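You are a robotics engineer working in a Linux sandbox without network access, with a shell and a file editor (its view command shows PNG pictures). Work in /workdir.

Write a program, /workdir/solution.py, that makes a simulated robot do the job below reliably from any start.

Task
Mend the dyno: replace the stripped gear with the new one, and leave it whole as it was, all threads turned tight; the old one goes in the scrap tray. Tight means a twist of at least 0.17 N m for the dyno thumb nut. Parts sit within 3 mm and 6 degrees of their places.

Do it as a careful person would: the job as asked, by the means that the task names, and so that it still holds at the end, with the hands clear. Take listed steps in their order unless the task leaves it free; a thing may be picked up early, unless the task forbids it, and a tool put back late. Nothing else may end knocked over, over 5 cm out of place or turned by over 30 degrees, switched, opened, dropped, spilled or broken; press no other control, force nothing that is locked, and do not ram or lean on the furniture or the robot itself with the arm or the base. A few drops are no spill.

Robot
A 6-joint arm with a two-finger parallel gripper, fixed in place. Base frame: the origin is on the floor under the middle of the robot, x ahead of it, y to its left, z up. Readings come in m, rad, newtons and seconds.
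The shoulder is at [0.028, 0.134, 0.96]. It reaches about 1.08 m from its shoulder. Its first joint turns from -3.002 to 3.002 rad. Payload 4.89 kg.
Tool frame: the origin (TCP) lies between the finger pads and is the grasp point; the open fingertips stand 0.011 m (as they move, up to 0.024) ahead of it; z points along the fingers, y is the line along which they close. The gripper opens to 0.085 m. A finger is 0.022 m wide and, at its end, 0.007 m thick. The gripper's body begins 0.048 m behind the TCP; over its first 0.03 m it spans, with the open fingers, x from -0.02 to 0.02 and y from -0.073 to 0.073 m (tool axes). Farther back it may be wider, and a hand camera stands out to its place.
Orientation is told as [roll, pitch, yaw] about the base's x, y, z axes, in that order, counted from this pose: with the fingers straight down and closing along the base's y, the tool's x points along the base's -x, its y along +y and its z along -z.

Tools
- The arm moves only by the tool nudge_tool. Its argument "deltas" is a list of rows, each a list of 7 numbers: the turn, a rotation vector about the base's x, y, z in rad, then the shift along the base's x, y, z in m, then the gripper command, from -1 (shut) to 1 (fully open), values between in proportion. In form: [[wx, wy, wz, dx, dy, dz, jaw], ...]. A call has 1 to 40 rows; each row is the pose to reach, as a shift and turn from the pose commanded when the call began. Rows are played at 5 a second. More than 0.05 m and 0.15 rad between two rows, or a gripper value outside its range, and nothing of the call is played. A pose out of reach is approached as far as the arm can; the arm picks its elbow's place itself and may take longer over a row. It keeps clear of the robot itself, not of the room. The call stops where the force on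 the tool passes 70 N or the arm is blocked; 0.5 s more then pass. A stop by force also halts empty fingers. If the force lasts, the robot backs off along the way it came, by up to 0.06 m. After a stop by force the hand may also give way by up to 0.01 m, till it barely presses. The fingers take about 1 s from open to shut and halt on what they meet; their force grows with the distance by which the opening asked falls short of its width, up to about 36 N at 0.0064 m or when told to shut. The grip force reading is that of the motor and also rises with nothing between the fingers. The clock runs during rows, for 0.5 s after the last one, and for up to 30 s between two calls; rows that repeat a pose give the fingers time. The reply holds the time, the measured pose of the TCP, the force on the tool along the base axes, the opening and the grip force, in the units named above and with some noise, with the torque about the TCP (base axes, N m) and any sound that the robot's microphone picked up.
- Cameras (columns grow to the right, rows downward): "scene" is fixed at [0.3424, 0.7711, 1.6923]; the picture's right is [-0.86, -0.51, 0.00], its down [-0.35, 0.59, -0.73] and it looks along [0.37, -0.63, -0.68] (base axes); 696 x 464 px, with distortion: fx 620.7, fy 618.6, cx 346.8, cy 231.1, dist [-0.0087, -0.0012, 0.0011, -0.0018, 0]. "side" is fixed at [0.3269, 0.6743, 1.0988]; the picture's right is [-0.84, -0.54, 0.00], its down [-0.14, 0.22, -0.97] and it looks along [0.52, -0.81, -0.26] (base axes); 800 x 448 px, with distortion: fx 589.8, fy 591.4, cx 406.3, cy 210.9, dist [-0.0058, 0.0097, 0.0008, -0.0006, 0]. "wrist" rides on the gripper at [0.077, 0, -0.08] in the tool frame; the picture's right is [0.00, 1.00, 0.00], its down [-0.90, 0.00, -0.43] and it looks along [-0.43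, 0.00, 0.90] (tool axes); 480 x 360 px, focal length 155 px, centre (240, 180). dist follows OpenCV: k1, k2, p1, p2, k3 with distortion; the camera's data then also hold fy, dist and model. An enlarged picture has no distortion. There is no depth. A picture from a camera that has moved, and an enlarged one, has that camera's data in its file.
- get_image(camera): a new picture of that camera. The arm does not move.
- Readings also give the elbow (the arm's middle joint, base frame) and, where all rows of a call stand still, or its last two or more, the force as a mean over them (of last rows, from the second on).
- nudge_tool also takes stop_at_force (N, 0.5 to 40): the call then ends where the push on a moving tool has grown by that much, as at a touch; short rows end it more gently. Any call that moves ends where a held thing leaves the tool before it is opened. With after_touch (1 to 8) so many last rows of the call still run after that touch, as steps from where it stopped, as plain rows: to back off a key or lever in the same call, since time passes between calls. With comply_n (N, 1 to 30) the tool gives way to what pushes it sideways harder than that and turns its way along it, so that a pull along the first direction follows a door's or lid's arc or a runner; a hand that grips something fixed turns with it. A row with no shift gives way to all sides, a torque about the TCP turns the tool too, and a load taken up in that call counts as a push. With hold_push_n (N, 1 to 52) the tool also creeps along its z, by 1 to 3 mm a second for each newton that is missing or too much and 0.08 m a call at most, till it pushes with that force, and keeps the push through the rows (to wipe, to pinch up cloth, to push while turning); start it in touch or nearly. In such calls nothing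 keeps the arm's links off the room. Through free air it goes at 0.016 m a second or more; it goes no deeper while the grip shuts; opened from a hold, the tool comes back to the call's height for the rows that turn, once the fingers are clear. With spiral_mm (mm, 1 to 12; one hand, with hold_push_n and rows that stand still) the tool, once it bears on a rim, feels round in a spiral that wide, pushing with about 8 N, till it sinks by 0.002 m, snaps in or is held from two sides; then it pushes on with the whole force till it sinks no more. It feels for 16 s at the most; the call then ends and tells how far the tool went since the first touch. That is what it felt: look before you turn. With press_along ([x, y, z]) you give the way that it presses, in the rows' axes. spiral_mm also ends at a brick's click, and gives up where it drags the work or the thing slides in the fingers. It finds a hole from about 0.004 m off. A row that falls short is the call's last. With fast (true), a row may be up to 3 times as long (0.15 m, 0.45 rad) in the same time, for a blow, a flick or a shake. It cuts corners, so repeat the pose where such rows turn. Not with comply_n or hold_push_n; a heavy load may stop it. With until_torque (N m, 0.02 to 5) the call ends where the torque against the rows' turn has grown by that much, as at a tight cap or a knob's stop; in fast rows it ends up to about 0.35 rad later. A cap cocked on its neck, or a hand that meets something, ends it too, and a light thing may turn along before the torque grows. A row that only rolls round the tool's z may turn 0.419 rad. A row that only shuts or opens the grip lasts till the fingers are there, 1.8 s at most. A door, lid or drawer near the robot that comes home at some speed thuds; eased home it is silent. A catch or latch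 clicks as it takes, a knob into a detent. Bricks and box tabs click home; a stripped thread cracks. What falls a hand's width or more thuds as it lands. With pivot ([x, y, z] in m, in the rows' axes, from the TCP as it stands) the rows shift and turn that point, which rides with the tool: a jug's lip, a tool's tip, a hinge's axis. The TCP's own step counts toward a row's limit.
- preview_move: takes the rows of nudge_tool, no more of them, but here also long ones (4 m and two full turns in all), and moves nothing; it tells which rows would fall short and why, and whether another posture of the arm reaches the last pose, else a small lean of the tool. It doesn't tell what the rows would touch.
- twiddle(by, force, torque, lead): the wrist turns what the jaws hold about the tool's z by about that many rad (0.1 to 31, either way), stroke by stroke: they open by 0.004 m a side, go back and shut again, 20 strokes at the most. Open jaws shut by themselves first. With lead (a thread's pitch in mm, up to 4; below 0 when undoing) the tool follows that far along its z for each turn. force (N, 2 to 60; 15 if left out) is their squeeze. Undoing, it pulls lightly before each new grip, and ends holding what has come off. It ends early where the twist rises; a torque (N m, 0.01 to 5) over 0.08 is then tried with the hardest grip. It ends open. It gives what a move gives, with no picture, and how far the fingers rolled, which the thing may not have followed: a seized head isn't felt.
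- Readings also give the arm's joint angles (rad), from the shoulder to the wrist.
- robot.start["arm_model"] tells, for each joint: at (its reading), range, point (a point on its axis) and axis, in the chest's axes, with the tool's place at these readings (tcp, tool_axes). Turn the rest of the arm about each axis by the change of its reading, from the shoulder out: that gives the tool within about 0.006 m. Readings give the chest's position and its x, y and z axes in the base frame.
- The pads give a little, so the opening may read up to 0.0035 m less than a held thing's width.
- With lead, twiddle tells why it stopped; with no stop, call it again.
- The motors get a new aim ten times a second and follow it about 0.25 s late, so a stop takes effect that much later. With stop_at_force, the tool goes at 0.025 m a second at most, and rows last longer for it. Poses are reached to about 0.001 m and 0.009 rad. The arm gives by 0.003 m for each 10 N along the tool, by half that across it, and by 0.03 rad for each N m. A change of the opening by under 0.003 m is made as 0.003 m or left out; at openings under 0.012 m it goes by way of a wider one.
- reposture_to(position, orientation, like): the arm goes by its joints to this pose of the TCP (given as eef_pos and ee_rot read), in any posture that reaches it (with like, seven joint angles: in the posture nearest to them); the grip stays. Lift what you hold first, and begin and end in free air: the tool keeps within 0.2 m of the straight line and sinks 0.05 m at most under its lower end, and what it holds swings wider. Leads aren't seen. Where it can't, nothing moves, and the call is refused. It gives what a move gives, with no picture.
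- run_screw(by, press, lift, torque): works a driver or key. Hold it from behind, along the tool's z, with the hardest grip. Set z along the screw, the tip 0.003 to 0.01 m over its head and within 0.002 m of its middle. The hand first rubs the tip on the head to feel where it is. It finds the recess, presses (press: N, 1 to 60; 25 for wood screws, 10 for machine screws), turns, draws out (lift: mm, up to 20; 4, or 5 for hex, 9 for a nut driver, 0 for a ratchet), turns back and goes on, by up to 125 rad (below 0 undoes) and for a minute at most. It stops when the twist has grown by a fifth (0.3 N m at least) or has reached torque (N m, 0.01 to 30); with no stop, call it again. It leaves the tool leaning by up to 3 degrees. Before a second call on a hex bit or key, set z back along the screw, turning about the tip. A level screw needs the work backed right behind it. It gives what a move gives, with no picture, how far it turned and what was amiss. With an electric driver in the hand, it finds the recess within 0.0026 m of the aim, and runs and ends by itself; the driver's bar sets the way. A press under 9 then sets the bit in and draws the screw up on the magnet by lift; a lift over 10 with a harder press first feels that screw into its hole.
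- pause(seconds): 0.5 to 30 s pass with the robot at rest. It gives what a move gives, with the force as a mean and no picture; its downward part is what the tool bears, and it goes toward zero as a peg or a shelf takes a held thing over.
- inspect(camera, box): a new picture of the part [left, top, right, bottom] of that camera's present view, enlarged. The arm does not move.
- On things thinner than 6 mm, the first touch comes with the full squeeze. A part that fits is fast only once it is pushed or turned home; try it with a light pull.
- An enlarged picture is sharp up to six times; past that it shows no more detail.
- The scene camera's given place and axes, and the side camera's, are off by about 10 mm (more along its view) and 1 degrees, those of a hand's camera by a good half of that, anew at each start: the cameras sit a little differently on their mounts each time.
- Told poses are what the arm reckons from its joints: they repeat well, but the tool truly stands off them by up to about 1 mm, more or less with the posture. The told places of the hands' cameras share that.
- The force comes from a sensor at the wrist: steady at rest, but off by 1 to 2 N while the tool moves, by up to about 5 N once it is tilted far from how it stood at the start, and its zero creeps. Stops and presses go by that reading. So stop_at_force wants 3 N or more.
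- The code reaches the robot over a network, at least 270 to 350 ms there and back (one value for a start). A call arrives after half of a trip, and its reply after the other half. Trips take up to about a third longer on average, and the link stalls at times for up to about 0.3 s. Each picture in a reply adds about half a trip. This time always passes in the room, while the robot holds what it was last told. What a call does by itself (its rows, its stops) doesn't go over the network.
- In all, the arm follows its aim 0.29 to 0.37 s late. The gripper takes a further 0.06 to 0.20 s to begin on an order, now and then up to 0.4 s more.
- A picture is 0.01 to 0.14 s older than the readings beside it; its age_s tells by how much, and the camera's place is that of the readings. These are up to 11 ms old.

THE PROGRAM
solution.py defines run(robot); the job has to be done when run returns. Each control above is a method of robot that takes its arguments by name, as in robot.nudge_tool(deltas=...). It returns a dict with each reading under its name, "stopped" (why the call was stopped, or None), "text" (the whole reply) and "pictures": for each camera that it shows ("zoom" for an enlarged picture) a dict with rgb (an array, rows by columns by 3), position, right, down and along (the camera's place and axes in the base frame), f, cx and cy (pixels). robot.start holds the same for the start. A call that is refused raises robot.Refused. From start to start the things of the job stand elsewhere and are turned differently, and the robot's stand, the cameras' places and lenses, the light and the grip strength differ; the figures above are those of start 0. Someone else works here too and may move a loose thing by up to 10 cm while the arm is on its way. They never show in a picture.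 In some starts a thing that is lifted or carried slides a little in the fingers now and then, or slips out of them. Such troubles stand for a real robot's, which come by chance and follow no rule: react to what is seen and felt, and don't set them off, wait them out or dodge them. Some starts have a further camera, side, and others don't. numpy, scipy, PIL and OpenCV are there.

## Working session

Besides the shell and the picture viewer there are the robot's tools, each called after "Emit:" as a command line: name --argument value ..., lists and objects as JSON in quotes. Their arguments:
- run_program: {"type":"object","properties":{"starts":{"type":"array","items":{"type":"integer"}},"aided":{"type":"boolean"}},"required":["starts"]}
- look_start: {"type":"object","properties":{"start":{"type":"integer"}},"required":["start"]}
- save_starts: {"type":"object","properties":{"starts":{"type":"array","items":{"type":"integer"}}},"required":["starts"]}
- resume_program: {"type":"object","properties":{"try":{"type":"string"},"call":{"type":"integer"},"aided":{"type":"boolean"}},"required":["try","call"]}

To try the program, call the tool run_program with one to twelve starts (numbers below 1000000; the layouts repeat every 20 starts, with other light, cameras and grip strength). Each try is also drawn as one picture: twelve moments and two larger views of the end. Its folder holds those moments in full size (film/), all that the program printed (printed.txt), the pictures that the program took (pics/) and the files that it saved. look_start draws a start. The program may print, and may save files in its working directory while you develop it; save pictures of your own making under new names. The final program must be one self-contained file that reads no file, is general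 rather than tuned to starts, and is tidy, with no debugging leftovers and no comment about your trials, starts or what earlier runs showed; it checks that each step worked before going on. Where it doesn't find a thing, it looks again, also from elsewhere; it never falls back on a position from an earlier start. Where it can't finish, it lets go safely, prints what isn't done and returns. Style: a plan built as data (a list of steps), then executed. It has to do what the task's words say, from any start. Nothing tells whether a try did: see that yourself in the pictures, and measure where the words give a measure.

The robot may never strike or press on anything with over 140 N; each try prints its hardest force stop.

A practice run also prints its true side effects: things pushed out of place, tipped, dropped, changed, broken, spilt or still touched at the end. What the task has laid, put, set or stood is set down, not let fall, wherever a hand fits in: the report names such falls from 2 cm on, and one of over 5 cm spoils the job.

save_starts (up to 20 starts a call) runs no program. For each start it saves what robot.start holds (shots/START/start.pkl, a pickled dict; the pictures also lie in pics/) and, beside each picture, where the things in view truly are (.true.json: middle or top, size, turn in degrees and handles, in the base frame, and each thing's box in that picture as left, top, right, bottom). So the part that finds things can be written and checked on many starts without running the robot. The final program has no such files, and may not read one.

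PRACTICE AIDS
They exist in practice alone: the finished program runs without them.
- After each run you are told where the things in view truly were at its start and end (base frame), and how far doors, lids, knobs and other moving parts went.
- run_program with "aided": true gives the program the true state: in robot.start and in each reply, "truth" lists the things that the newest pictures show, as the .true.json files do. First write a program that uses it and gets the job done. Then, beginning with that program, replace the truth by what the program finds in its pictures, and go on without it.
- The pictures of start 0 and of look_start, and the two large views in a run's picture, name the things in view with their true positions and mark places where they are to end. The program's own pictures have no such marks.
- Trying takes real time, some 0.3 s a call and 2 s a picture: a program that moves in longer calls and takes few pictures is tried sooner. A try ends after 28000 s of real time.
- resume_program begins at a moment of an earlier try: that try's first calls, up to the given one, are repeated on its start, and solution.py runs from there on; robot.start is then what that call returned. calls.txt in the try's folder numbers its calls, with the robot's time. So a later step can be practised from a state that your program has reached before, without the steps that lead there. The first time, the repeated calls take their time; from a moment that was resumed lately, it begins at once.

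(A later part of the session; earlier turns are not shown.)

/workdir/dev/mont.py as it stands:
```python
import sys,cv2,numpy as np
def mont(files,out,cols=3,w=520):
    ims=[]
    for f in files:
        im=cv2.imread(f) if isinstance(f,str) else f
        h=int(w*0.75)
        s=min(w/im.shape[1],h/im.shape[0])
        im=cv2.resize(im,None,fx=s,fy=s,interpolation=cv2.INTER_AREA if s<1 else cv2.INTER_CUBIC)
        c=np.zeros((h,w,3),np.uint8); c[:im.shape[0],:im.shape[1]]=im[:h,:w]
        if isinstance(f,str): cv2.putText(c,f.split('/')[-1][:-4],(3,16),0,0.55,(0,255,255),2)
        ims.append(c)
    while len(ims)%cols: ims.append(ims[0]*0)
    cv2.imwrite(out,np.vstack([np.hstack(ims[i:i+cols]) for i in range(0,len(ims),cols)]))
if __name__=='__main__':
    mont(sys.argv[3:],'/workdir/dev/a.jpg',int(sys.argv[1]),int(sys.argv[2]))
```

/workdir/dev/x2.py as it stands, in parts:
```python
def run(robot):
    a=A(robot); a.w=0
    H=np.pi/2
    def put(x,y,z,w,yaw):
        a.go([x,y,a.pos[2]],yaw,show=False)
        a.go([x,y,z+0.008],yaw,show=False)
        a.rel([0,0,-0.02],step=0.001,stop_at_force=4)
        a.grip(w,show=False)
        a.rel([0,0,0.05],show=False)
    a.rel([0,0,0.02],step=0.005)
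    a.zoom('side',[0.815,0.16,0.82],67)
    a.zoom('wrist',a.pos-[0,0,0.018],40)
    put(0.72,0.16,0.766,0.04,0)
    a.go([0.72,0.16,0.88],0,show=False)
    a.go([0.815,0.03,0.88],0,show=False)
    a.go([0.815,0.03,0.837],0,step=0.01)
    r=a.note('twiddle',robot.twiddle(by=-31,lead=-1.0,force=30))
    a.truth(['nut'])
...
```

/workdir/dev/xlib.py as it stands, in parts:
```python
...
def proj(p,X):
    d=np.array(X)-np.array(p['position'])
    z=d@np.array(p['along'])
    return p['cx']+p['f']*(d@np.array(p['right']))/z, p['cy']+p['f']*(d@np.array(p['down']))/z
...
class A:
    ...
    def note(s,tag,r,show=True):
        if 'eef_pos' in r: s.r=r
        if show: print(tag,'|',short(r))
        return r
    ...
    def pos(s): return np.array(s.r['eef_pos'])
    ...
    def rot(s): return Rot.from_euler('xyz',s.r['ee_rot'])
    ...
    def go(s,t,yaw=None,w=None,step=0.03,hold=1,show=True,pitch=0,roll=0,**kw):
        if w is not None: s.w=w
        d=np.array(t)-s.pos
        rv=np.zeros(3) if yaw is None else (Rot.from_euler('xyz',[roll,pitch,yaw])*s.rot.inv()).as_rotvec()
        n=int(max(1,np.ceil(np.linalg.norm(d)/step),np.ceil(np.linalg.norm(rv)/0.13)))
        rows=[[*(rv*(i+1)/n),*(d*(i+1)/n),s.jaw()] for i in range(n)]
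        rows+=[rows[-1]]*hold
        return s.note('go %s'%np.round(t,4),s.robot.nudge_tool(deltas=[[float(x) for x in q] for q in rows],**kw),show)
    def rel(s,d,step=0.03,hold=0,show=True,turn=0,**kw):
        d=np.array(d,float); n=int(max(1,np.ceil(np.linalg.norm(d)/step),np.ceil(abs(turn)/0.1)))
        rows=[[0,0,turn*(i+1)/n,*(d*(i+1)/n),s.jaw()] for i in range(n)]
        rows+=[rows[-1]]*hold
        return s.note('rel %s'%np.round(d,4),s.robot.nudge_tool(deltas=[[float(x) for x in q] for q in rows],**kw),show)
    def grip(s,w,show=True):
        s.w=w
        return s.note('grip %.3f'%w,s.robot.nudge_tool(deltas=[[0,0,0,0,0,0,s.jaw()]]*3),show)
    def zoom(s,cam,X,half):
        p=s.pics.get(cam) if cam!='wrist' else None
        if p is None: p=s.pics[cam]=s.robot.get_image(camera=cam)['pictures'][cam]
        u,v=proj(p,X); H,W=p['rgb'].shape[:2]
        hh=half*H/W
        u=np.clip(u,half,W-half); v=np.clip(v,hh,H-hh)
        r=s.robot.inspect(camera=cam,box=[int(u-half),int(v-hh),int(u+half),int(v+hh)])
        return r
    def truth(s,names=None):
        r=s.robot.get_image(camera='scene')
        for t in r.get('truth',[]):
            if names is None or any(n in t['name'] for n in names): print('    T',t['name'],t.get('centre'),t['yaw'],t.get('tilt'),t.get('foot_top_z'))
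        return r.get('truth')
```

View /workdir/dev/a.jpg

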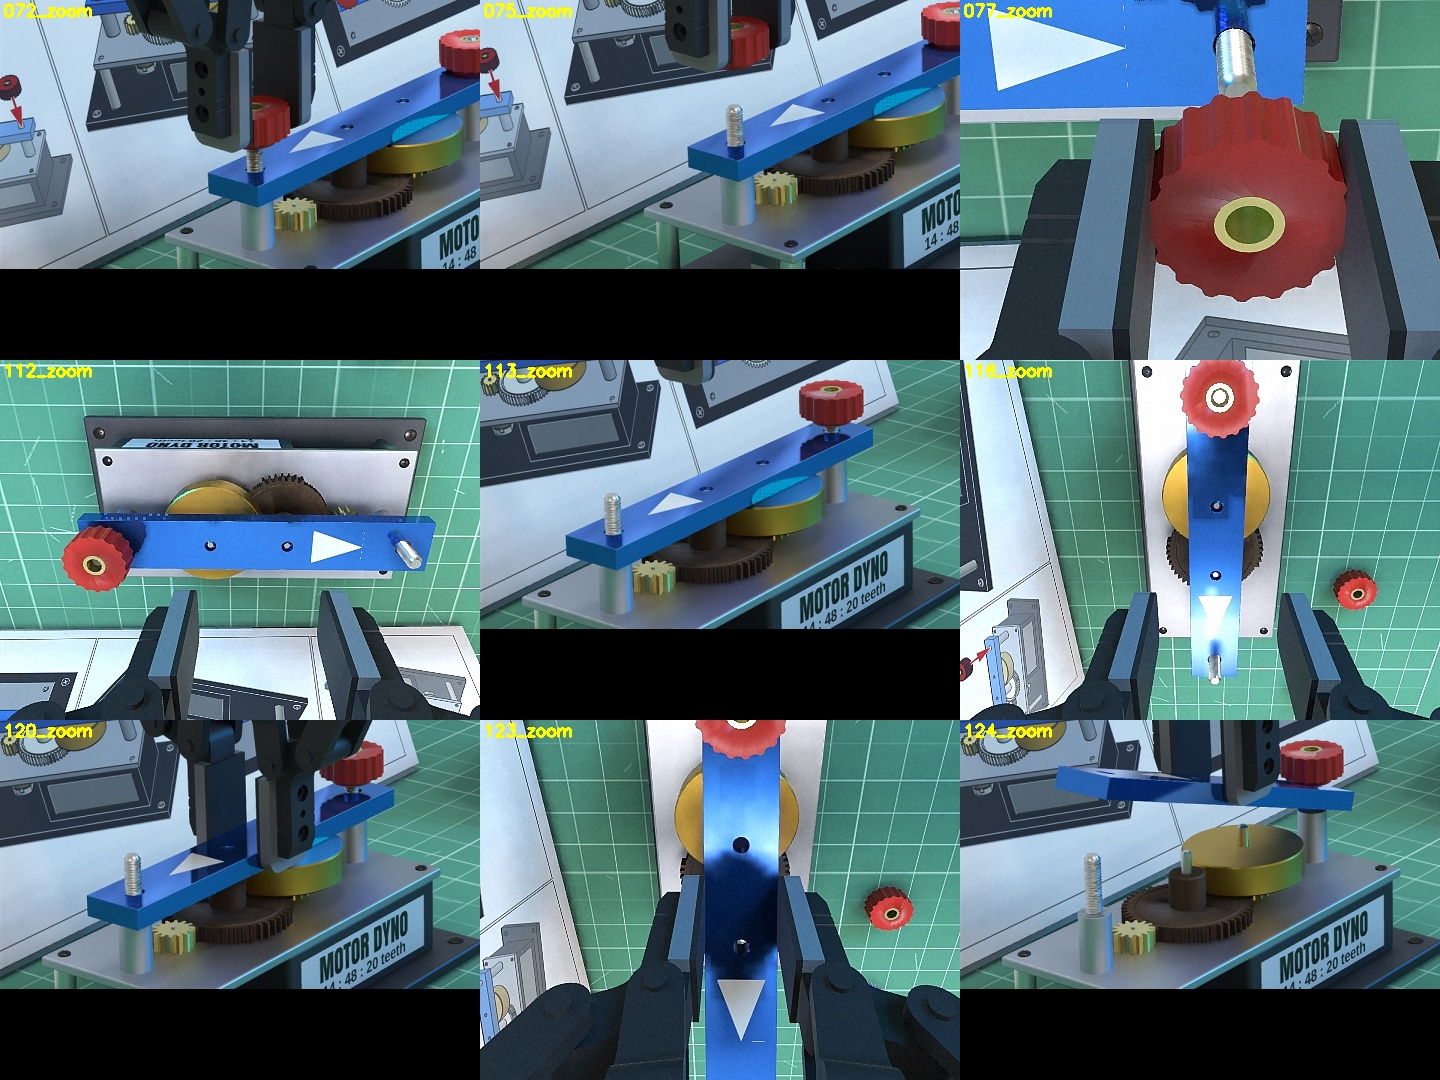

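```bash
cd /workdir; cat > dev/t1.py <<'EOF'
import pickle,numpy as np,cv2,sys
sys.path.insert(0,'dev')
from xlib import proj
from mont import mont
ims=[]
for s in (12,10,11):
    d=pickle.load(open(f'shots/{s}/start.pkl','rb')); p=d['pictures']['scene']
    k=5
    im=cv2.resize(p['rgb'][:,:,::-1],None,fx=k,fy=k,interpolation=cv2.INTER_CUBIC)
    T=np.array(d['eef_pos'])
    for x in np.arange(-0.12,0.081,0.02):
        for z in np.arange(-0.02,0.161,0.02):
            u,v=proj(p,T+[x,0,z]); cv2.circle(im,(int(u*k),int(v*k)),3,(0,0,255) if abs(x)>1e-6 and abs(z)>1e-6 else (0,255,255),-1)
    u,v=proj(p,d['pictures']['wrist']['position']); cv2.circle(im,(int(u*k),int(v*k)),6,(0,255,0),2)
    u,v=proj(p,T+[-0.02,0,0.06]); u=int(u*k);v=int(v*k)
    ims.append(im[max(0,v-300):v+300,max(0,u-400):u+400])
for s,c,yaw in ((10,(0.916,0.066),-91),(11,(0.893,0.01),-86),(13,(0.894,0.08),-88)):
    d=pickle.load(open(f'shots/{s}/start.pkl','rb')); p=d['pictures']['scene']
    im=p['rgb'][:,:,::-1].copy(); im=cv2.resize(im,None,fx=2,fy=2)
    a=np.radians(yaw); e=np.array([np.cos(a),np.sin(a),0]); n=np.array([-np.sin(a),np.cos(a),0])
    C=np.array([*c,0.74])
    for sg in (-1,1):
        for back,h in ((0,0),(0.145,0),(0.077,0.287),(0.104,0.287),(0.13,0.287)):
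            u,v=proj(p,C+sg*0.21*e+n*(back-0.0725)+[0,0,h]); cv2.circle(im,(int(u*2),int(v*2)),4,(0,0,255),-1)
    ims.append(im[100:750,600:1350])
mont(ims,'dev/a.jpg',3,560)
EOF
python3 dev/t1.py
```

```text
(no output)
```

View /workdir/dev/a.jpg

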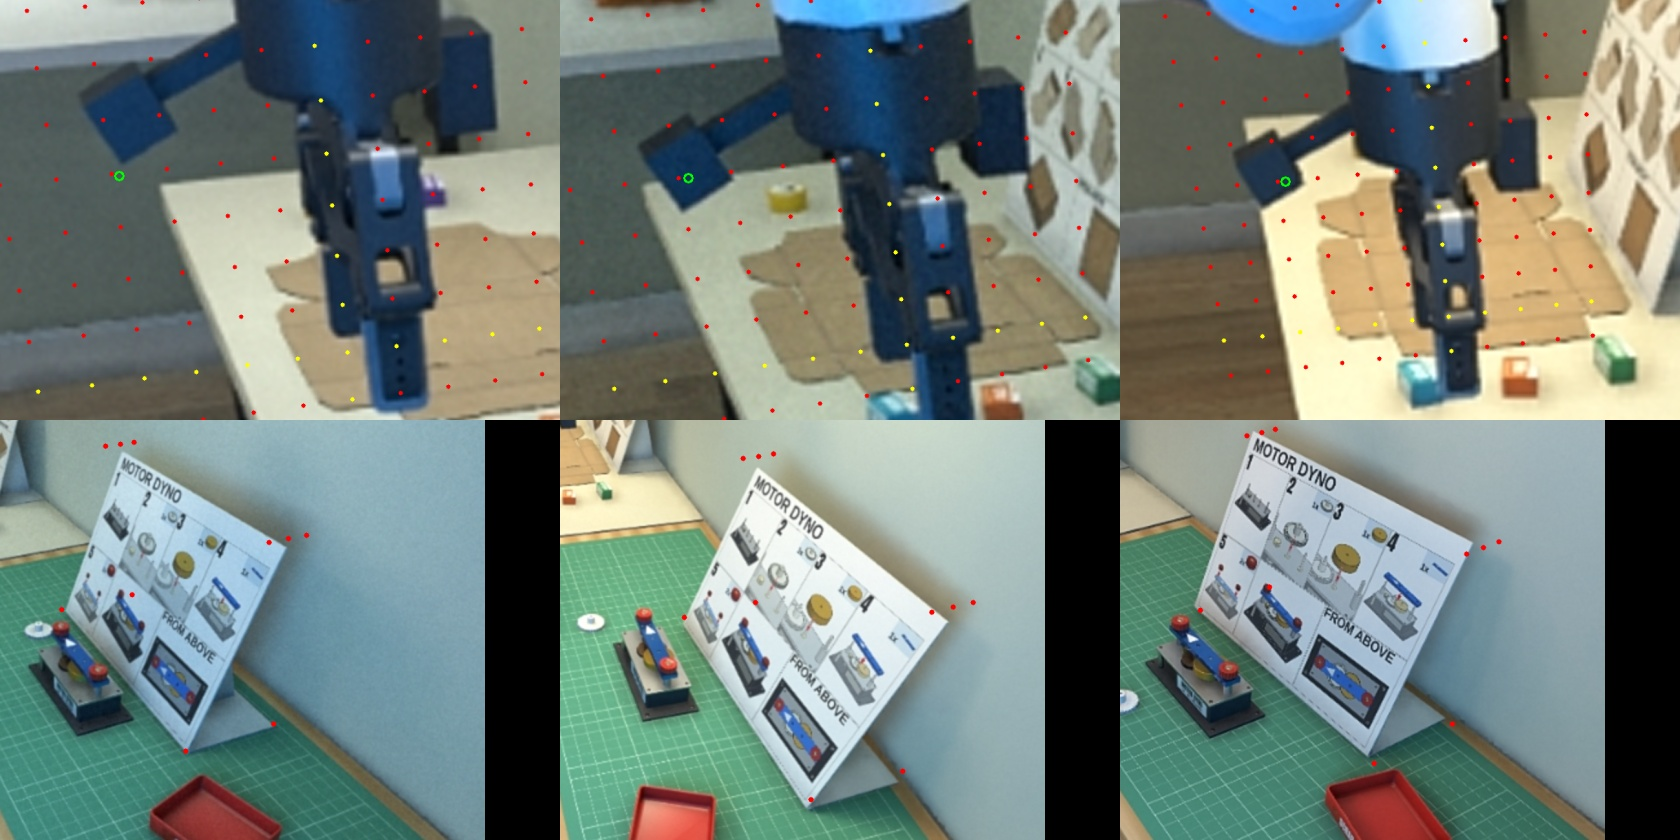

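```bash
cd /workdir; grep -n twiddle runs/004_start0/calls.txt | tail -3; python3 - <<'EOF'
s=open('dev/x2.py').read()
i=s.index("    a.rel([0,0,0.02],step=0.005)"); j=s.index("    a.w=0\n    a.rel")
s=s[:i]+"""    a.w=0.038
    a.go([0.815,0.03,0.843],0,step=0.01)
    for i in range(8):
        r=a.note('twiddle',robot.twiddle(by=-3.14,lead=-1.0,force=30))
        if r['stopped']: break
    assert r['finger_force']>5
"""+s[j:]
s=s.replace("""    a.go([0.815,0.03,0.843]""","""    a.go([0.815,0.03,0.843]""")
open('dev/x2.py','w').write(s)
EOF
cat dev/xlib.py dev/x2.py > solution.py
```

```text
77:77 522.7 s twiddle
78:78 545.8 s twiddle
79:79 561.9 s twiddle
```

Emit:
resume_program --try "004_start0" --call 79 --aided true

```text
start 0: the program ran to its end; ended at 770 s after 75 calls; force stops 0; side effects: none; picture: runs/005_start0/film.png
truly, at the start (base frame, m): new gear middle [0.727, 0.253, 0.749], turned 157.0 degrees; brass flywheel middle [0.815, 0.075, 0.792], turned -90.0 degrees; bearing bridge middle [0.815, 0.095, 0.807], turned -90.0 degrees; dyno thumb nut middle [0.815, 0.16, 0.818], turned -90.0 degrees; dyno thumb nut middle [0.815, 0.03, 0.818], turned -90.0 degrees; stripped gear middle [0.815, 0.109, 0.792], turned -90.0 degrees; scrap tray inside top [0.828, -0.211, 0.744], turned -75.0 degrees
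truly, at the end (base frame, m): new gear middle [0.727, 0.253, 0.749], turned 157.0 degrees; brass flywheel middle [0.72, -0.05, 0.749], turned -90.0 degrees; bearing bridge middle [0.671, 0.095, 0.744], turned -90.0 degrees; dyno thumb nut middle [0.72, 0.16, 0.746], turned -90.0 degrees; dyno thumb nut middle [0.72, 0.03, 0.746], turned -132.0 degrees; stripped gear middle [0.828, -0.225, 0.755], turned 90.0 degrees; scrap tray inside top [0.828, -0.211, 0.744], turned -75.0 degrees; dyno leaflet middle [0.992, 0.038, 0.883], turned -88.0 degrees; scrap tray middle [0.828, -0.211, 0.754], turned -75.0 degrees
one
    T dyno leaflet [0.992, 0.038, 0.883] -88.0 0 [0.74, 1.027]
    T scrap tray [0.828, -0.211, 0.754] -75.0 0 [0.74, 0.768]
rel [ 0.    0.   -0.02] | t:697.6 p:[0.6706,0.095,0.764] rot:[0.0,0.0,1.573] F:[-0.1,0.1,0.0] T:[0.03,-0.03,0.03] w:0.024 ff:35.8 stopped in row 12:TOUCH
go [0.815 0.075 0.814] | t:709.3 p:[0.8149,0.0754,0.8144] rot:[0.002,0.0,1.573] F:[-0.1,0.0,-0.1] T:[0.01,-0.02,0.02] w:0.0653 ff:0.0
grip 0.000 | t:711.5 p:[0.8149,0.0752,0.8147] rot:[-0.002,0.005,1.566] F:[-0.3,-0.5,2.4] mF:[-0.28,-0.37,1.58] T:[0.09,-0.01,0.02] w:0.0474 ff:35.3
rel [0.   0.   0.04] | t:717.2 p:[0.8151,0.0751,0.8541] rot:[-0.002,0.005,1.566] F:[-0.2,-0.2,-2.7] T:[0.03,-0.03,-0.01] w:0.0474 ff:35.8
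rel [ 0.    0.   -0.02] | t:726.6 p:[0.7201,-0.0495,0.7717] rot:[-0.002,0.002,1.576] F:[-0.1,0.0,-1.8] T:[0.01,-0.03,0.02] w:0.0474 ff:36.2 stopped in row 11:TOUCH
    T new gear [0.727, 0.253, 0.749] 157.0 0 [0.74, 0.759]
    T brass flywheel [0.72, -0.05, 0.749] -90.0 0 [0.74, 0.759]
    T bearing bridge [0.671, 0.095, 0.744] -90.0 0 [0.74, 0.748]
    T dyno thumb nut [0.72, 0.16, 0.746] -90.0 0 [0.74, 0.753]
    T dyno thumb nut [0.72, 0.03, 0.746] -132.0 0 [0.74, 0.753]
    T stripped gear [0.815, 0.109, 0.792] -90.0 0 [0.783, 0.802]
    T scrap tray [0.828, -0.211, 0.754] -75.0 0 [0.74, 0.768]
    T dyno leaflet [0.992, 0.038, 0.883] -88.0 0 [0.74, 1.027]
go [0.815 0.109 0.816] | t:738.8 p:[0.8147,0.1083,0.8159] rot:[0.0,-0.002,1.576] F:[-0.5,0.0,0.3] T:[0.01,-0.08,0.02] w:0.0294 ff:0.1
grip 0.000 | t:741.1 p:[0.8147,0.1084,0.8161] rot:[0.0,-0.002,1.576] F:[0.2,-0.2,0.5] mF:[-0.09,-0.18,0.41] T:[0.03,-0.07,0.02] w:0.0128 ff:35.9
rel [0.   0.   0.04] | t:746.9 p:[0.8147,0.1083,0.8558] rot:[0.0,-0.002,1.576] F:[-0.2,-0.3,-0.9] T:[0.05,-0.04,0.0] w:0.0128 ff:35.3
rel [ 0.    0.   -0.02] | t:756.4 p:[0.8283,-0.2106,0.7777] rot:[-0.004,-0.004,1.571] F:[0.0,0.0,0.3] T:[0.01,-0.05,0.01] w:0.0128 ff:36.1 stopped in row 11:TOUCH
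    T new gear [0.727, 0.253, 0.749] 157.0 0 [0.74, 0.759]
    T brass flywheel [0.72, -0.05, 0.749] -90.0 0 [0.74, 0.759]
    T bearing bridge [0.671, 0.095, 0.744] -90.0 0 [0.74, 0.748]
    T dyno thumb nut [0.72, 0.16, 0.746] -90.0 0 [0.74, 0.753]
    T dyno thumb nut [0.72, 0.03, 0.746] -132.0 0 [0.74, 0.753]
    T stripped gear [0.828, -0.225, 0.755] 90.0 142 [0.734, 0.777]
    T scrap tray inside None -75.0 None None
    T dyno leaflet [0.992, 0.038, 0.883] -88.0 0 [0.74, 1.027]
    T scrap tray [0.828, -0.211, 0.754] -75.0 0 [0.74, 0.768]
```

```bash
cd /workdir; R=$(ls -d runs/* | tail -1); head -22 $R/printed.txt; ls $R/pics | grep zoom.png | tr '\n' ' '; python3 dev/mont.py 4 480 $(ls $R/pics/*zoom.png | tail -12)
```

```text
go [0.815 0.03  0.843] | t:566.6 p:[0.8149,0.0304,0.8428] rot:[0.004,-0.002,0.0] F:[0.4,-0.1,-0.1] T:[0.02,0.05,0.02] w:0.0384 ff:0.1
twiddle | t:591.7 p:[0.8149,0.0299,0.8436] rot:[0.0,-0.003,0.007] F:[0.2,-0.1,-0.2] mF:[0.23,-0.16,-0.3] T:[0.01,0.02,0.0] w:0.0384 ff:0.1 fingers rolled:-3.142 strokes:3
twiddle | t:616.7 p:[0.8153,0.0298,0.8448] rot:[0.0,-0.007,0.002] F:[0.3,-0.1,-0.5] mF:[0.08,-0.06,-0.54] T:[0.03,0.02,0.01] w:0.0384 ff:0.0 fingers rolled:-3.142 strokes:3
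twiddle | t:641.8 p:[0.8148,0.0301,0.8457] rot:[0.005,-0.01,-0.002] F:[0.0,0.0,-0.1] mF:[0.03,0.05,-0.16] T:[0.0,0.01,0.02] w:0.0384 ff:0.1 fingers rolled:-3.142 strokes:3
twiddle | t:651.4 p:[0.8147,0.0302,0.851] rot:[-0.009,0.005,2.442] F:[0.2,-0.2,-0.8] T:[0.03,0.01,0.01] w:0.0256 ff:35.9 fingers rolled:-2.443 strokes:2 stopped:it has come off its thread and is still held
rel [0.   0.   0.02] | t:653.2 p:[0.8148,0.0299,0.8711] rot:[-0.009,0.005,2.442] F:[-0.2,-0.4,-0.7] T:[0.06,-0.04,-0.01] w:0.0256 ff:35.7
rel [ 0.    0.   -0.02] | t:662.9 p:[0.7197,0.0301,0.7686] rot:[-0.002,0.002,-0.003] F:[-0.1,-0.2,0.3] T:[0.03,-0.02,0.02] w:0.0256 ff:36.2 stopped in row 8:TOUCH
go [0.815 0.095 0.827] | t:680.3 p:[0.815,0.095,0.827] rot:[0.0,-0.002,1.573] F:[-0.1,-0.1,0.3] T:[0.02,-0.03,0.03] w:0.0403 ff:0.1
grip 0.000 | t:682.6 p:[0.815,0.095,0.8271] rot:[0.0,-0.002,1.573] F:[-0.5,0.1,1.1] mF:[-0.4,-0.2,0.32] T:[0.21,-0.04,0.03] w:0.024 ff:35.5
rel [0.    0.    0.035] | t:687.9 p:[0.8146,0.095,0.8616] rot:[0.0,-0.002,1.573] F:[-0.4,-0.2,-1.6] T:[0.05,-0.07,0.0] w:0.024 ff:36.1
    T new gear [0.727, 0.253, 0.749] 157.0 0 [0.74, 0.759]
    T brass flywheel [0.815, 0.075, 0.792] -90.0 0 [0.783, 0.802]
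    T bearing bridge [0.815, 0.095, 0.842] -90.0 0 [0.838, 0.846]
    T dyno thumb nut [0.72, 0.16, 0.746] -90.0 0 [0.74, 0.753]
    T dyno thumb nut [0.72, 0.03, 0.746] -132.0 0 [0.74, 0.753]
    T stripped gear [0.815, 0.109, 0.792] -90.0 0 [0.783, 0.802]
    T scrap tray inside None -75.0 None None
    T dyno leaflet [0.992, 0.038, 0.883] -88.0 0 [0.74, 1.027]
    T scrap tray [0.828, -0.211, 0.754] -75.0 0 [0.74, 0.768]
rel [ 0.    0.   -0.02] | t:697.6 p:[0.6706,0.095,0.764] rot:[0.0,0.0,1.573] F:[-0.1,0.1,0.0] T:[0.03,-0.03,0.03] w:0.024 ff:35.8 stopped in row 12:TOUCH
go [0.815 0.075 0.814] | t:709.3 p:[0.8149,0.0754,0.8144] rot:[0.002,0.0,1.573] F:[-0.1,0.0,-0.1] T:[0.01,-0.02,0.02] w:0.0653 ff:0.0
grip 0.000 | t:711.5 p:[0.8149,0.0752,0.8147] rot:[-0.002,0.005,1.566] F:[-0.3,-0.5,2.4] mF:[-0.28,-0.37,1.58] T:[0.09,-0.01,0.02] w:0.0474 ff:35.3
121_zoom.png 123_zoom.png 127_zoom.png 130_zoom.png 133_zoom.png 134_zoom.png 144_zoom.png 147_zoom.png 150_zoom.png 151_zoom.png 162_zoom.png 165_zoom.png 168_zoom.png 177_zoom.png 179_zoom.png 181_zoom.png 182_zoom.png 
```

View /workdir/dev/a.jpg

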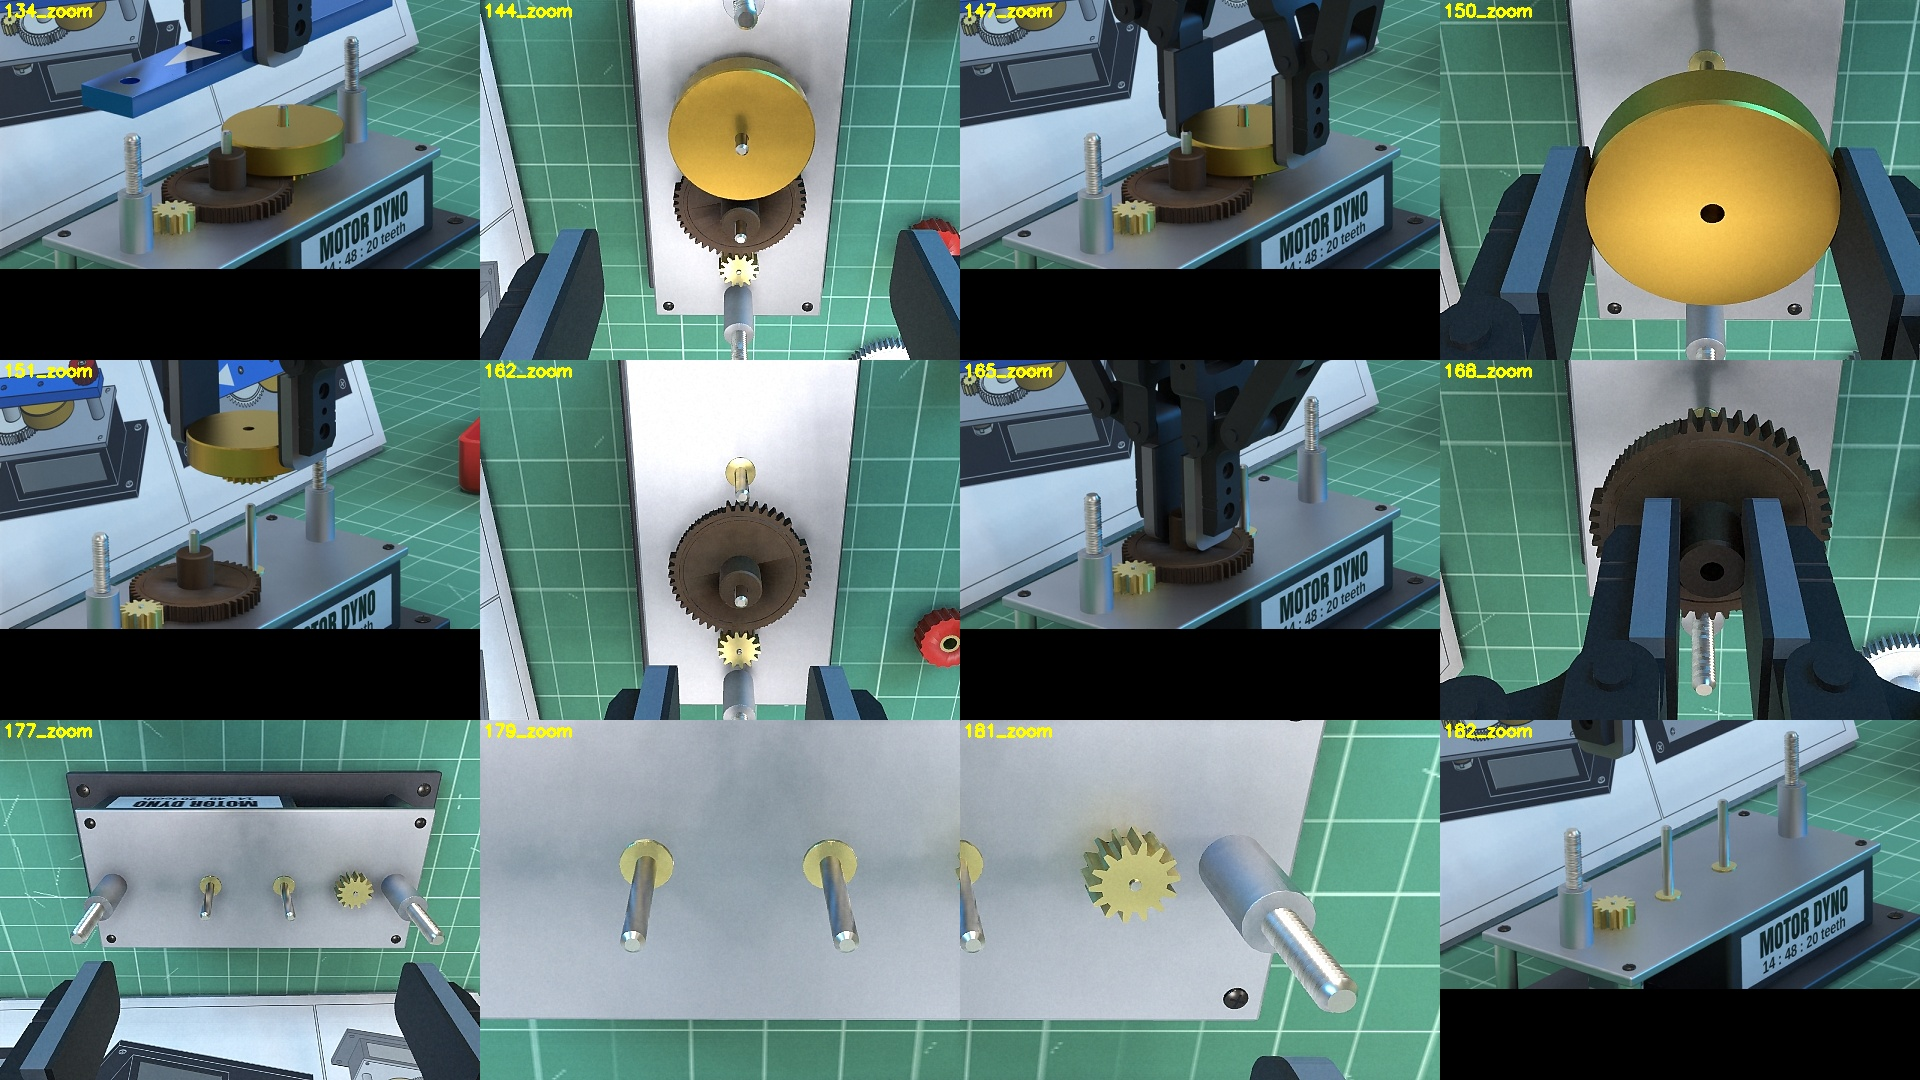

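```bash
cd /workdir; tail -22 runs/005_start0/calls.txt | tr '\n' ';'
```

```text
133 736.0 s inspect;134 738.8 s nudge_tool;135 741.1 s nudge_tool;136 741.6 s inspect;137 746.9 s nudge_tool;138 747.2 s get_image;139 747.8 s inspect;140 751.4 s nudge_tool;141 753.3 s nudge_tool;142 756.4 s nudge_tool;143 758.5 s nudge_tool;144 760.0 s nudge_tool;145 761.6 s nudge_tool;146 765.5 s nudge_tool;147 765.9 s get_image;148 766.5 s inspect;149 767.1 s get_image;150 767.7 s inspect;151 768.3 s get_image;152 768.9 s inspect;153 769.5 s inspect;154 770.1 s get_image;
```

```bash
cd /workdir; cat > dev/x3.py <<'EOF'
def run(robot):
    a=A(robot); a.w=0
    X=[0.828,-0.211,0.76]
    a.truth(['stripped']); a.zoom('wrist',X,40)
    a.grip(0.03)
    a.truth(['stripped']); a.zoom('wrist',X,40)
    for i in range(4):
        a.rel([0,0,0.005]); a.truth(['stripped']); a.zoom('wrist',X,40)
EOF
cat dev/xlib.py dev/x3.py > solution.py
```

```text
(no output)
```

Emit:
resume_program --try "005_start0" --call 142 --aided true

```text
start 0: the program ran to its end; ended at 775 s after 23 calls; force stops 0; side effects: dyno idler worn is still touched; picture: runs/006_start0/film.png
truly, at the start (base frame, m): new gear middle [0.727, 0.253, 0.749], turned 157.0 degrees; brass flywheel middle [0.815, 0.075, 0.792], turned -90.0 degrees; bearing bridge middle [0.815, 0.095, 0.807], turned -90.0 degrees; dyno thumb nut middle [0.815, 0.16, 0.818], turned -90.0 degrees; dyno thumb nut middle [0.815, 0.03, 0.818], turned -90.0 degrees; stripped gear middle [0.815, 0.109, 0.792], turned -90.0 degrees; scrap tray inside top [0.828, -0.211, 0.744], turned -75.0 degrees
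truly, at the end (base frame, m): new gear middle [0.727, 0.253, 0.749], turned 157.0 degrees; brass flywheel middle [0.72, -0.05, 0.749], turned -90.0 degrees; bearing bridge middle [0.671, 0.095, 0.744], turned -90.0 degrees; dyno thumb nut middle [0.72, 0.16, 0.746], turned -90.0 degrees; dyno thumb nut middle [0.72, 0.03, 0.746], turned -132.0 degrees; stripped gear middle [0.828, -0.197, 0.765], turned 90.0 degrees; scrap tray inside top [0.828, -0.211, 0.744], turned -75.0 degrees; scrap tray middle [0.828, -0.211, 0.754], turned -75.0 degrees; dyno leaflet middle [0.992, 0.038, 0.883], turned -88.0 degrees
    T stripped gear [0.828, -0.197, 0.765] 92.0 107 [0.74, 0.79]
grip 0.030 | t:760.4 p:[0.8285,-0.2109,0.7776] rot:[-0.002,-0.003,1.571] F:[-0.3,0.0,-0.1] mF:[-0.17,-0.09,-0.14] T:[0.01,-0.05,0.01] w:0.0301 ff:0.1
    T stripped gear [0.828, -0.198, 0.765] 90.0 108 [0.74, 0.79]
rel [0.    0.    0.005] | t:763.4 p:[0.8284,-0.2107,0.7826] rot:[-0.004,-0.002,1.571] F:[-0.1,0.0,-0.6] T:[0.0,-0.03,0.01] w:0.0301 ff:0.0
    T stripped gear [0.828, -0.197, 0.765] 90.0 108 [0.74, 0.79]
rel [0.    0.    0.005] | t:766.6 p:[0.8283,-0.2105,0.7876] rot:[-0.004,-0.002,1.571] F:[-0.2,-0.2,-1.1] T:[0.03,-0.05,-0.02] w:0.0301 ff:0.1
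    T stripped gear [0.828, -0.197, 0.765] 90.0 108 [0.74, 0.79]
rel [0.    0.    0.005] | t:769.7 p:[0.8283,-0.2106,0.7926] rot:[-0.004,-0.002,1.571] F:[-0.3,0.0,-0.9] T:[0.0,-0.05,-0.01] w:0.0301 ff:0.0
    T stripped gear [0.828, -0.197, 0.765] 90.0 108 [0.74, 0.79]
rel [0.    0.    0.005] | t:772.7 p:[0.8283,-0.2107,0.7977] rot:[-0.002,-0.003,1.571] F:[-0.2,-0.3,-0.9] T:[0.05,-0.05,-0.01] w:0.0301 ff:0.0
    T stripped gear [0.828, -0.197, 0.765] 90.0 108 [0.74, 0.79]
```

```bash
cd /workdir; R=$(ls -d runs/* | tail -1);  python3 dev/mont.py 3 400 $(ls $R/pics/*zoom.png | tail -6)
```

```text
(no output)
```

View /workdir/dev/a.jpg

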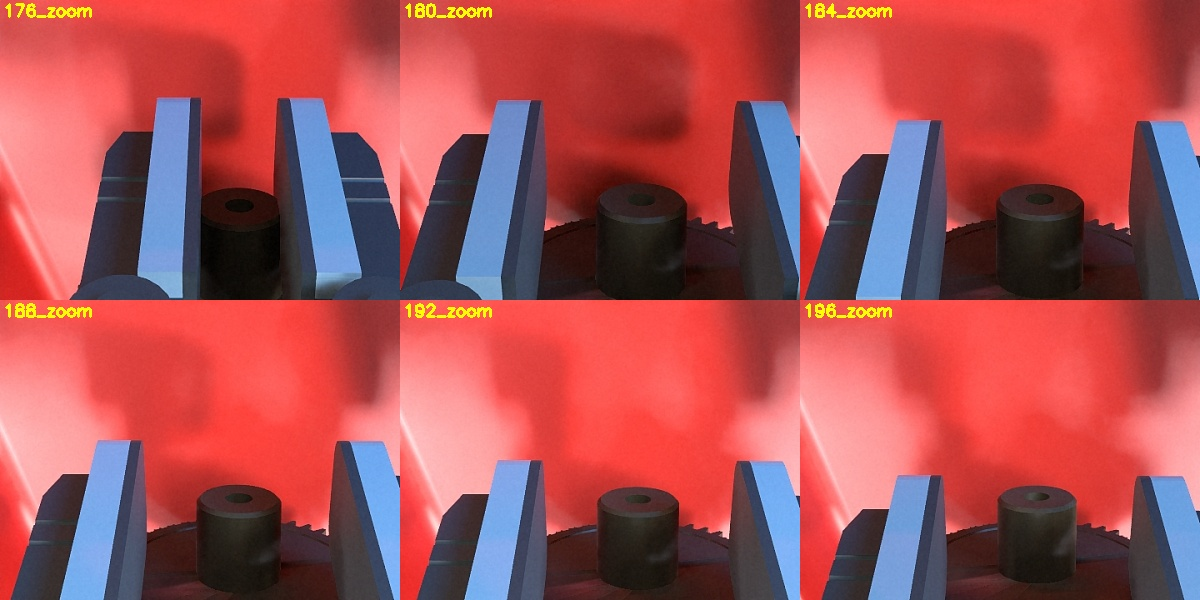

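```bash
cd /workdir; cat >> dev/xlib.py <<'EOF'
def exact(a,t,yaw,n=3):
    t=np.array(t,float)
    a.go(t,yaw,show=False,hold=2)
    for i in range(n):
        e=t-a.pos; rv=(Rot.from_euler('xyz',[0,0,yaw])*a.rot.inv()).as_rotvec()
        if np.linalg.norm(e)<0.00025 and np.linalg.norm(rv)<0.003: break
        a.go(t,yaw,show=False,hold=2)
    print('exact',np.round(1000*(a.pos-t),1),a.r['ee_rot'],i)
EOF
cat > dev/x4.py <<'EOF'
def run(robot):
    a=A(robot); a.w=0.035
    H=np.pi/2
    a.go([0.727,0.253,0.86],0,show=False)
    exact(a,[0.727,0.253,0.79],0)
    exact(a,[0.727,0.253,0.7725],0)
    a.grip(0)
    a.go([0.727,0.253,0.87],0,show=False)
    a.zoom('wrist',a.pos-[0,0,0.018],60)
    a.go([0.815,0.109,0.87],0,show=False)
    for off in ([0,0.0025],[0,0.0015],[0,0.001],[0,0.0005],[0,-0.001],[0,-0.0015],[0,0]):
        exact(a,[0.815+off[0],0.109+off[1],0.846],0)
        a.rel([0,0,-0.035],step=0.001,stop_at_force=4)
        a.truth(['new'])
        if off==[0,0]: break
        a.go([a.pos[0],a.pos[1],0.846],0,show=False,step=0.005)
    a.zoom('side',[0.815,0.109,0.80],67)
    a.zoom('wrist',a.pos-[0,0,0.025],60)
    a.rel([0,0,-0.005],step=0.0005,stop_at_force=8)
    a.truth(['new'])
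EOF
cat dev/xlib.py dev/x4.py > solution.py
```

```text
(no output)
```

Emit:
resume_program --try "005_start0" --call 146 --aided true

```text
start 0: the program ran to its end; ended at 886 s after 68 calls; force stops 0; side effects: dyno idler is still touched; picture: runs/007_start0/film.png
truly, at the start (base frame, m): new gear middle [0.727, 0.253, 0.749], turned 157.0 degrees; brass flywheel middle [0.815, 0.075, 0.792], turned -90.0 degrees; bearing bridge middle [0.815, 0.095, 0.807], turned -90.0 degrees; dyno thumb nut middle [0.815, 0.16, 0.818], turned -90.0 degrees; dyno thumb nut middle [0.815, 0.03, 0.818], turned -90.0 degrees; stripped gear middle [0.815, 0.109, 0.792], turned -90.0 degrees; scrap tray inside top [0.828, -0.211, 0.744], turned -75.0 degrees
truly, at the end (base frame, m): new gear middle [0.815, 0.109, 0.793], turned 157.0 degrees; brass flywheel middle [0.72, -0.05, 0.749], turned -90.0 degrees; bearing bridge middle [0.671, 0.095, 0.744], turned -90.0 degrees; dyno thumb nut middle [0.72, 0.16, 0.746], turned -90.0 degrees; dyno thumb nut middle [0.72, 0.03, 0.746], turned -132.0 degrees; stripped gear middle [0.828, -0.225, 0.755], turned 90.0 degrees; dyno leaflet middle [0.992, 0.038, 0.883], turned -88.0 degrees; scrap tray middle [0.828, -0.211, 0.754], turned -75.0 degrees
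exact [-0.5 -0.2  1. ] [-0.002, 0.0, 0.005] 2
exact [ 0.1 -0.3 -0.2] [-0.001, 0.0, 0.004] 2
grip 0.000 | t:784.0 p:[0.7271,0.2526,0.7723] rot:[-0.001,0.0,0.004] F:[-0.2,-0.1,-0.3] mF:[-0.25,-0.11,-0.17] T:[0.01,-0.04,0.02] w:0.0141 ff:35.6
exact [-0.2  0.1  0.5] [0.0, 0.0, 0.004] 2
rel [ 0.     0.    -0.035] | t:799.0 p:[0.8149,0.1117,0.8428] rot:[0.0,0.0,0.004] F:[-0.4,-0.5,0.4] T:[0.09,-0.1,0.03] w:0.0141 ff:35.6 stopped in row 7:TOUCH
    T new gear [0.815, 0.112, 0.82] 157.0 0 [0.81, 0.83]
exact [ 0.4  0.9 -0.2] [0.0, 0.0, -0.005] 2
rel [ 0.     0.    -0.035] | t:810.2 p:[0.8152,0.1099,0.842] rot:[0.0,0.002,-0.005] F:[-0.4,-0.8,0.0] T:[0.01,0.0,0.02] w:0.0141 ff:36.0 stopped in row 8:TOUCH
    T new gear [0.816, 0.11, 0.819] 157.0 0 [0.81, 0.829]
exact [-0.7 -0.4 -0.2] [0.004, -0.005, 0.004] 2
rel [ 0.     0.    -0.035] | t:826.6 p:[0.8143,0.1092,0.8152] rot:[0.004,-0.005,0.004] F:[0.0,-0.5,0.6] T:[0.06,-0.06,0.02] w:0.0141 ff:35.8 stopped in row 33:TOUCH
    T new gear [0.815, 0.109, 0.793] 157.0 0 [0.783, 0.802]
exact [ 0.7 -0.5 -0.1] [0.0, -0.002, 0.003] 2
rel [ 0.     0.    -0.035] | t:839.0 p:[0.8153,0.1089,0.8418] rot:[0.0,0.0,0.003] F:[-0.6,-0.6,0.1] T:[0.09,-0.02,0.02] w:0.0141 ff:36.4 stopped in row 7:TOUCH
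    T new gear [0.816, 0.109, 0.819] 157.0 0 [0.809, 0.828]
exact [ 0.4 -0.2  0.3] [0.0, -0.002, -0.005] 2
rel [ 0.     0.    -0.035] | t:850.3 p:[0.8148,0.1087,0.8411] rot:[0.002,0.0,-0.005] F:[-0.4,0.4,0.4] T:[0.06,-0.02,0.02] w:0.0141 ff:35.6 stopped in row 9:TOUCH
    T new gear [0.815, 0.108, 0.818] 157.0 0 [0.809, 0.828]
exact [0.2 0.  0.5] [-0.005, 0.004, 0.003] 2
rel [ 0.     0.    -0.035] | t:862.1 p:[0.8148,0.1085,0.8414] rot:[-0.004,0.004,0.003] F:[-0.7,0.1,0.0] T:[0.14,-0.03,0.03] w:0.0141 ff:36.2 stopped in row 9:TOUCH
    T new gear [0.815, 0.108, 0.819] 157.0 0 [0.809, 0.828]
exact [ 0.1 -0.5  0.4] [-0.005, 0.004, 0.003] 2
rel [ 0.     0.    -0.035] | t:878.8 p:[0.8148,0.1091,0.8152] rot:[-0.005,0.004,0.003] F:[-0.3,-0.9,0.5] T:[0.15,-0.07,0.03] w:0.0141 ff:35.6 stopped in row 34:TOUCH
    T new gear [0.815, 0.109, 0.793] 157.0 0 [0.783, 0.802]
rel [ 0.     0.    -0.005] | t:884.6 p:[0.8147,0.1091,0.8152] rot:[-0.005,0.004,0.003] F:[-0.2,-0.8,0.7] T:[0.14,-0.09,0.04] w:0.0141 ff:36.4 stopped in row 9:TOUCH
    T new gear [0.815, 0.109, 0.793] 157.0 0 [0.783, 0.802]
```

```bash
cd /workdir; R=$(ls -d runs/* | tail -1); head -8 $R/printed.txt;  python3 dev/mont.py 3 480 $(ls $R/pics/*zoom.png | tail -3); tail -3 $R/calls.txt
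```

```text
exact [-0.5 -0.2  1. ] [-0.002, 0.0, 0.005] 2
exact [ 0.1 -0.3 -0.2] [-0.001, 0.0, 0.004] 2
grip 0.000 | t:784.0 p:[0.7271,0.2526,0.7723] rot:[-0.001,0.0,0.004] F:[-0.2,-0.1,-0.3] mF:[-0.25,-0.11,-0.17] T:[0.01,-0.04,0.02] w:0.0141 ff:35.6
exact [-0.2  0.1  0.5] [0.0, 0.0, 0.004] 2
rel [ 0.     0.    -0.035] | t:799.0 p:[0.8149,0.1117,0.8428] rot:[0.0,0.0,0.004] F:[-0.4,-0.5,0.4] T:[0.09,-0.1,0.03] w:0.0141 ff:35.6 stopped in row 7:TOUCH
    T new gear [0.815, 0.112, 0.82] 157.0 0 [0.81, 0.83]
exact [ 0.4  0.9 -0.2] [0.0, 0.0, -0.005] 2
rel [ 0.     0.    -0.035] | t:810.2 p:[0.8152,0.1099,0.842] rot:[0.0,0.002,-0.005] F:[-0.4,-0.8,0.0] T:[0.01,0.0,0.02] w:0.0141 ff:36.0 stopped in row 8:TOUCH
212 881.7 s inspect
213 884.6 s nudge_tool
214 885.0 s get_image
```

View /workdir/dev/a.jpg

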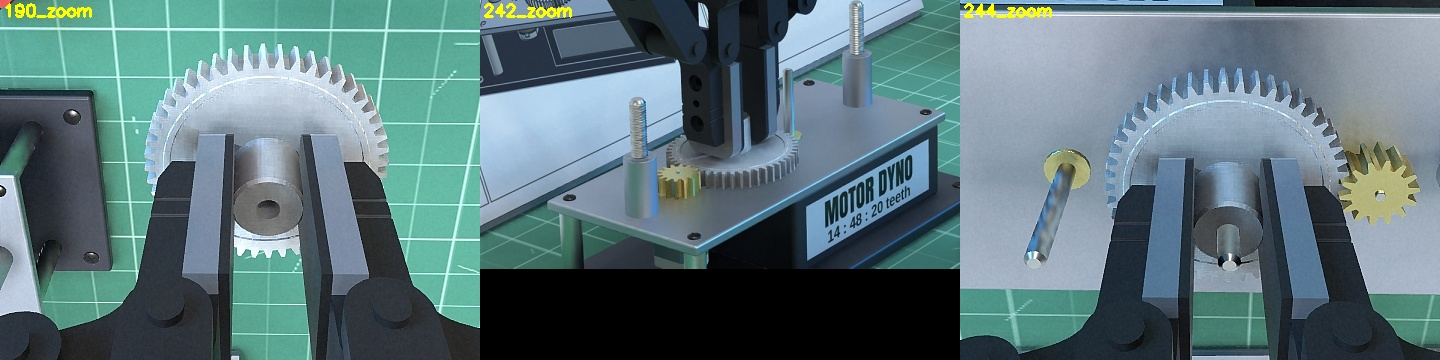

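```bash
cd /workdir; cat > dev/x5.py <<'EOF'
def run(robot):
    a=A(robot); a.w=0.0
    a.rel([0,0,0.04],step=0.005,hold=2)
    def pr(tag): print(tag,np.round((a.pos-[0.815,0.109,0.855])*1000,1),a.r['ee_rot'])
    for i in range(3):
        a.note('p',robot.pause(seconds=1),False); pr('pause')
    for ax in (0,1):
      for sg in (1,-1):
        for i in range(5):
            d=np.zeros(3); d[ax]=sg*0.0003
            a.rel(d,hold=2,show=False); pr('%d %+d'%(ax,sg))
    for off in ([0,0.001],[0.002,0],[-0.002,-0.002]):
        a.go([0.815+off[0],0.109+off[1],0.846],0,show=False)
        a.rel([0,0,-0.035],step=0.001,stop_at_force=4)
        a.note('spiral',robot.nudge_tool(deltas=[[0,0,0,0,0,0,-1]]*3,hold_push_n=8,spiral_mm=4))
        a.truth(['new'])
        a.zoom('wrist',a.pos-[0,0,0.025],60)
        a.go([a.pos[0],a.pos[1],0.85],None,show=False,step=0.005)
    for off in ([0,0.001],[0.001,0],[-0.001,-0.001]):
        a.go([0.815+off[0],0.109+off[1],0.846],0,show=False)
        a.rel([0,0,-0.035],step=0.001,stop_at_force=12)
        a.truth(['new'])
        a.go([a.pos[0],a.pos[1],0.85],None,show=False,step=0.005)
EOF
cat dev/xlib.py dev/x5.py > solution.py
```

```text
(no output)
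```

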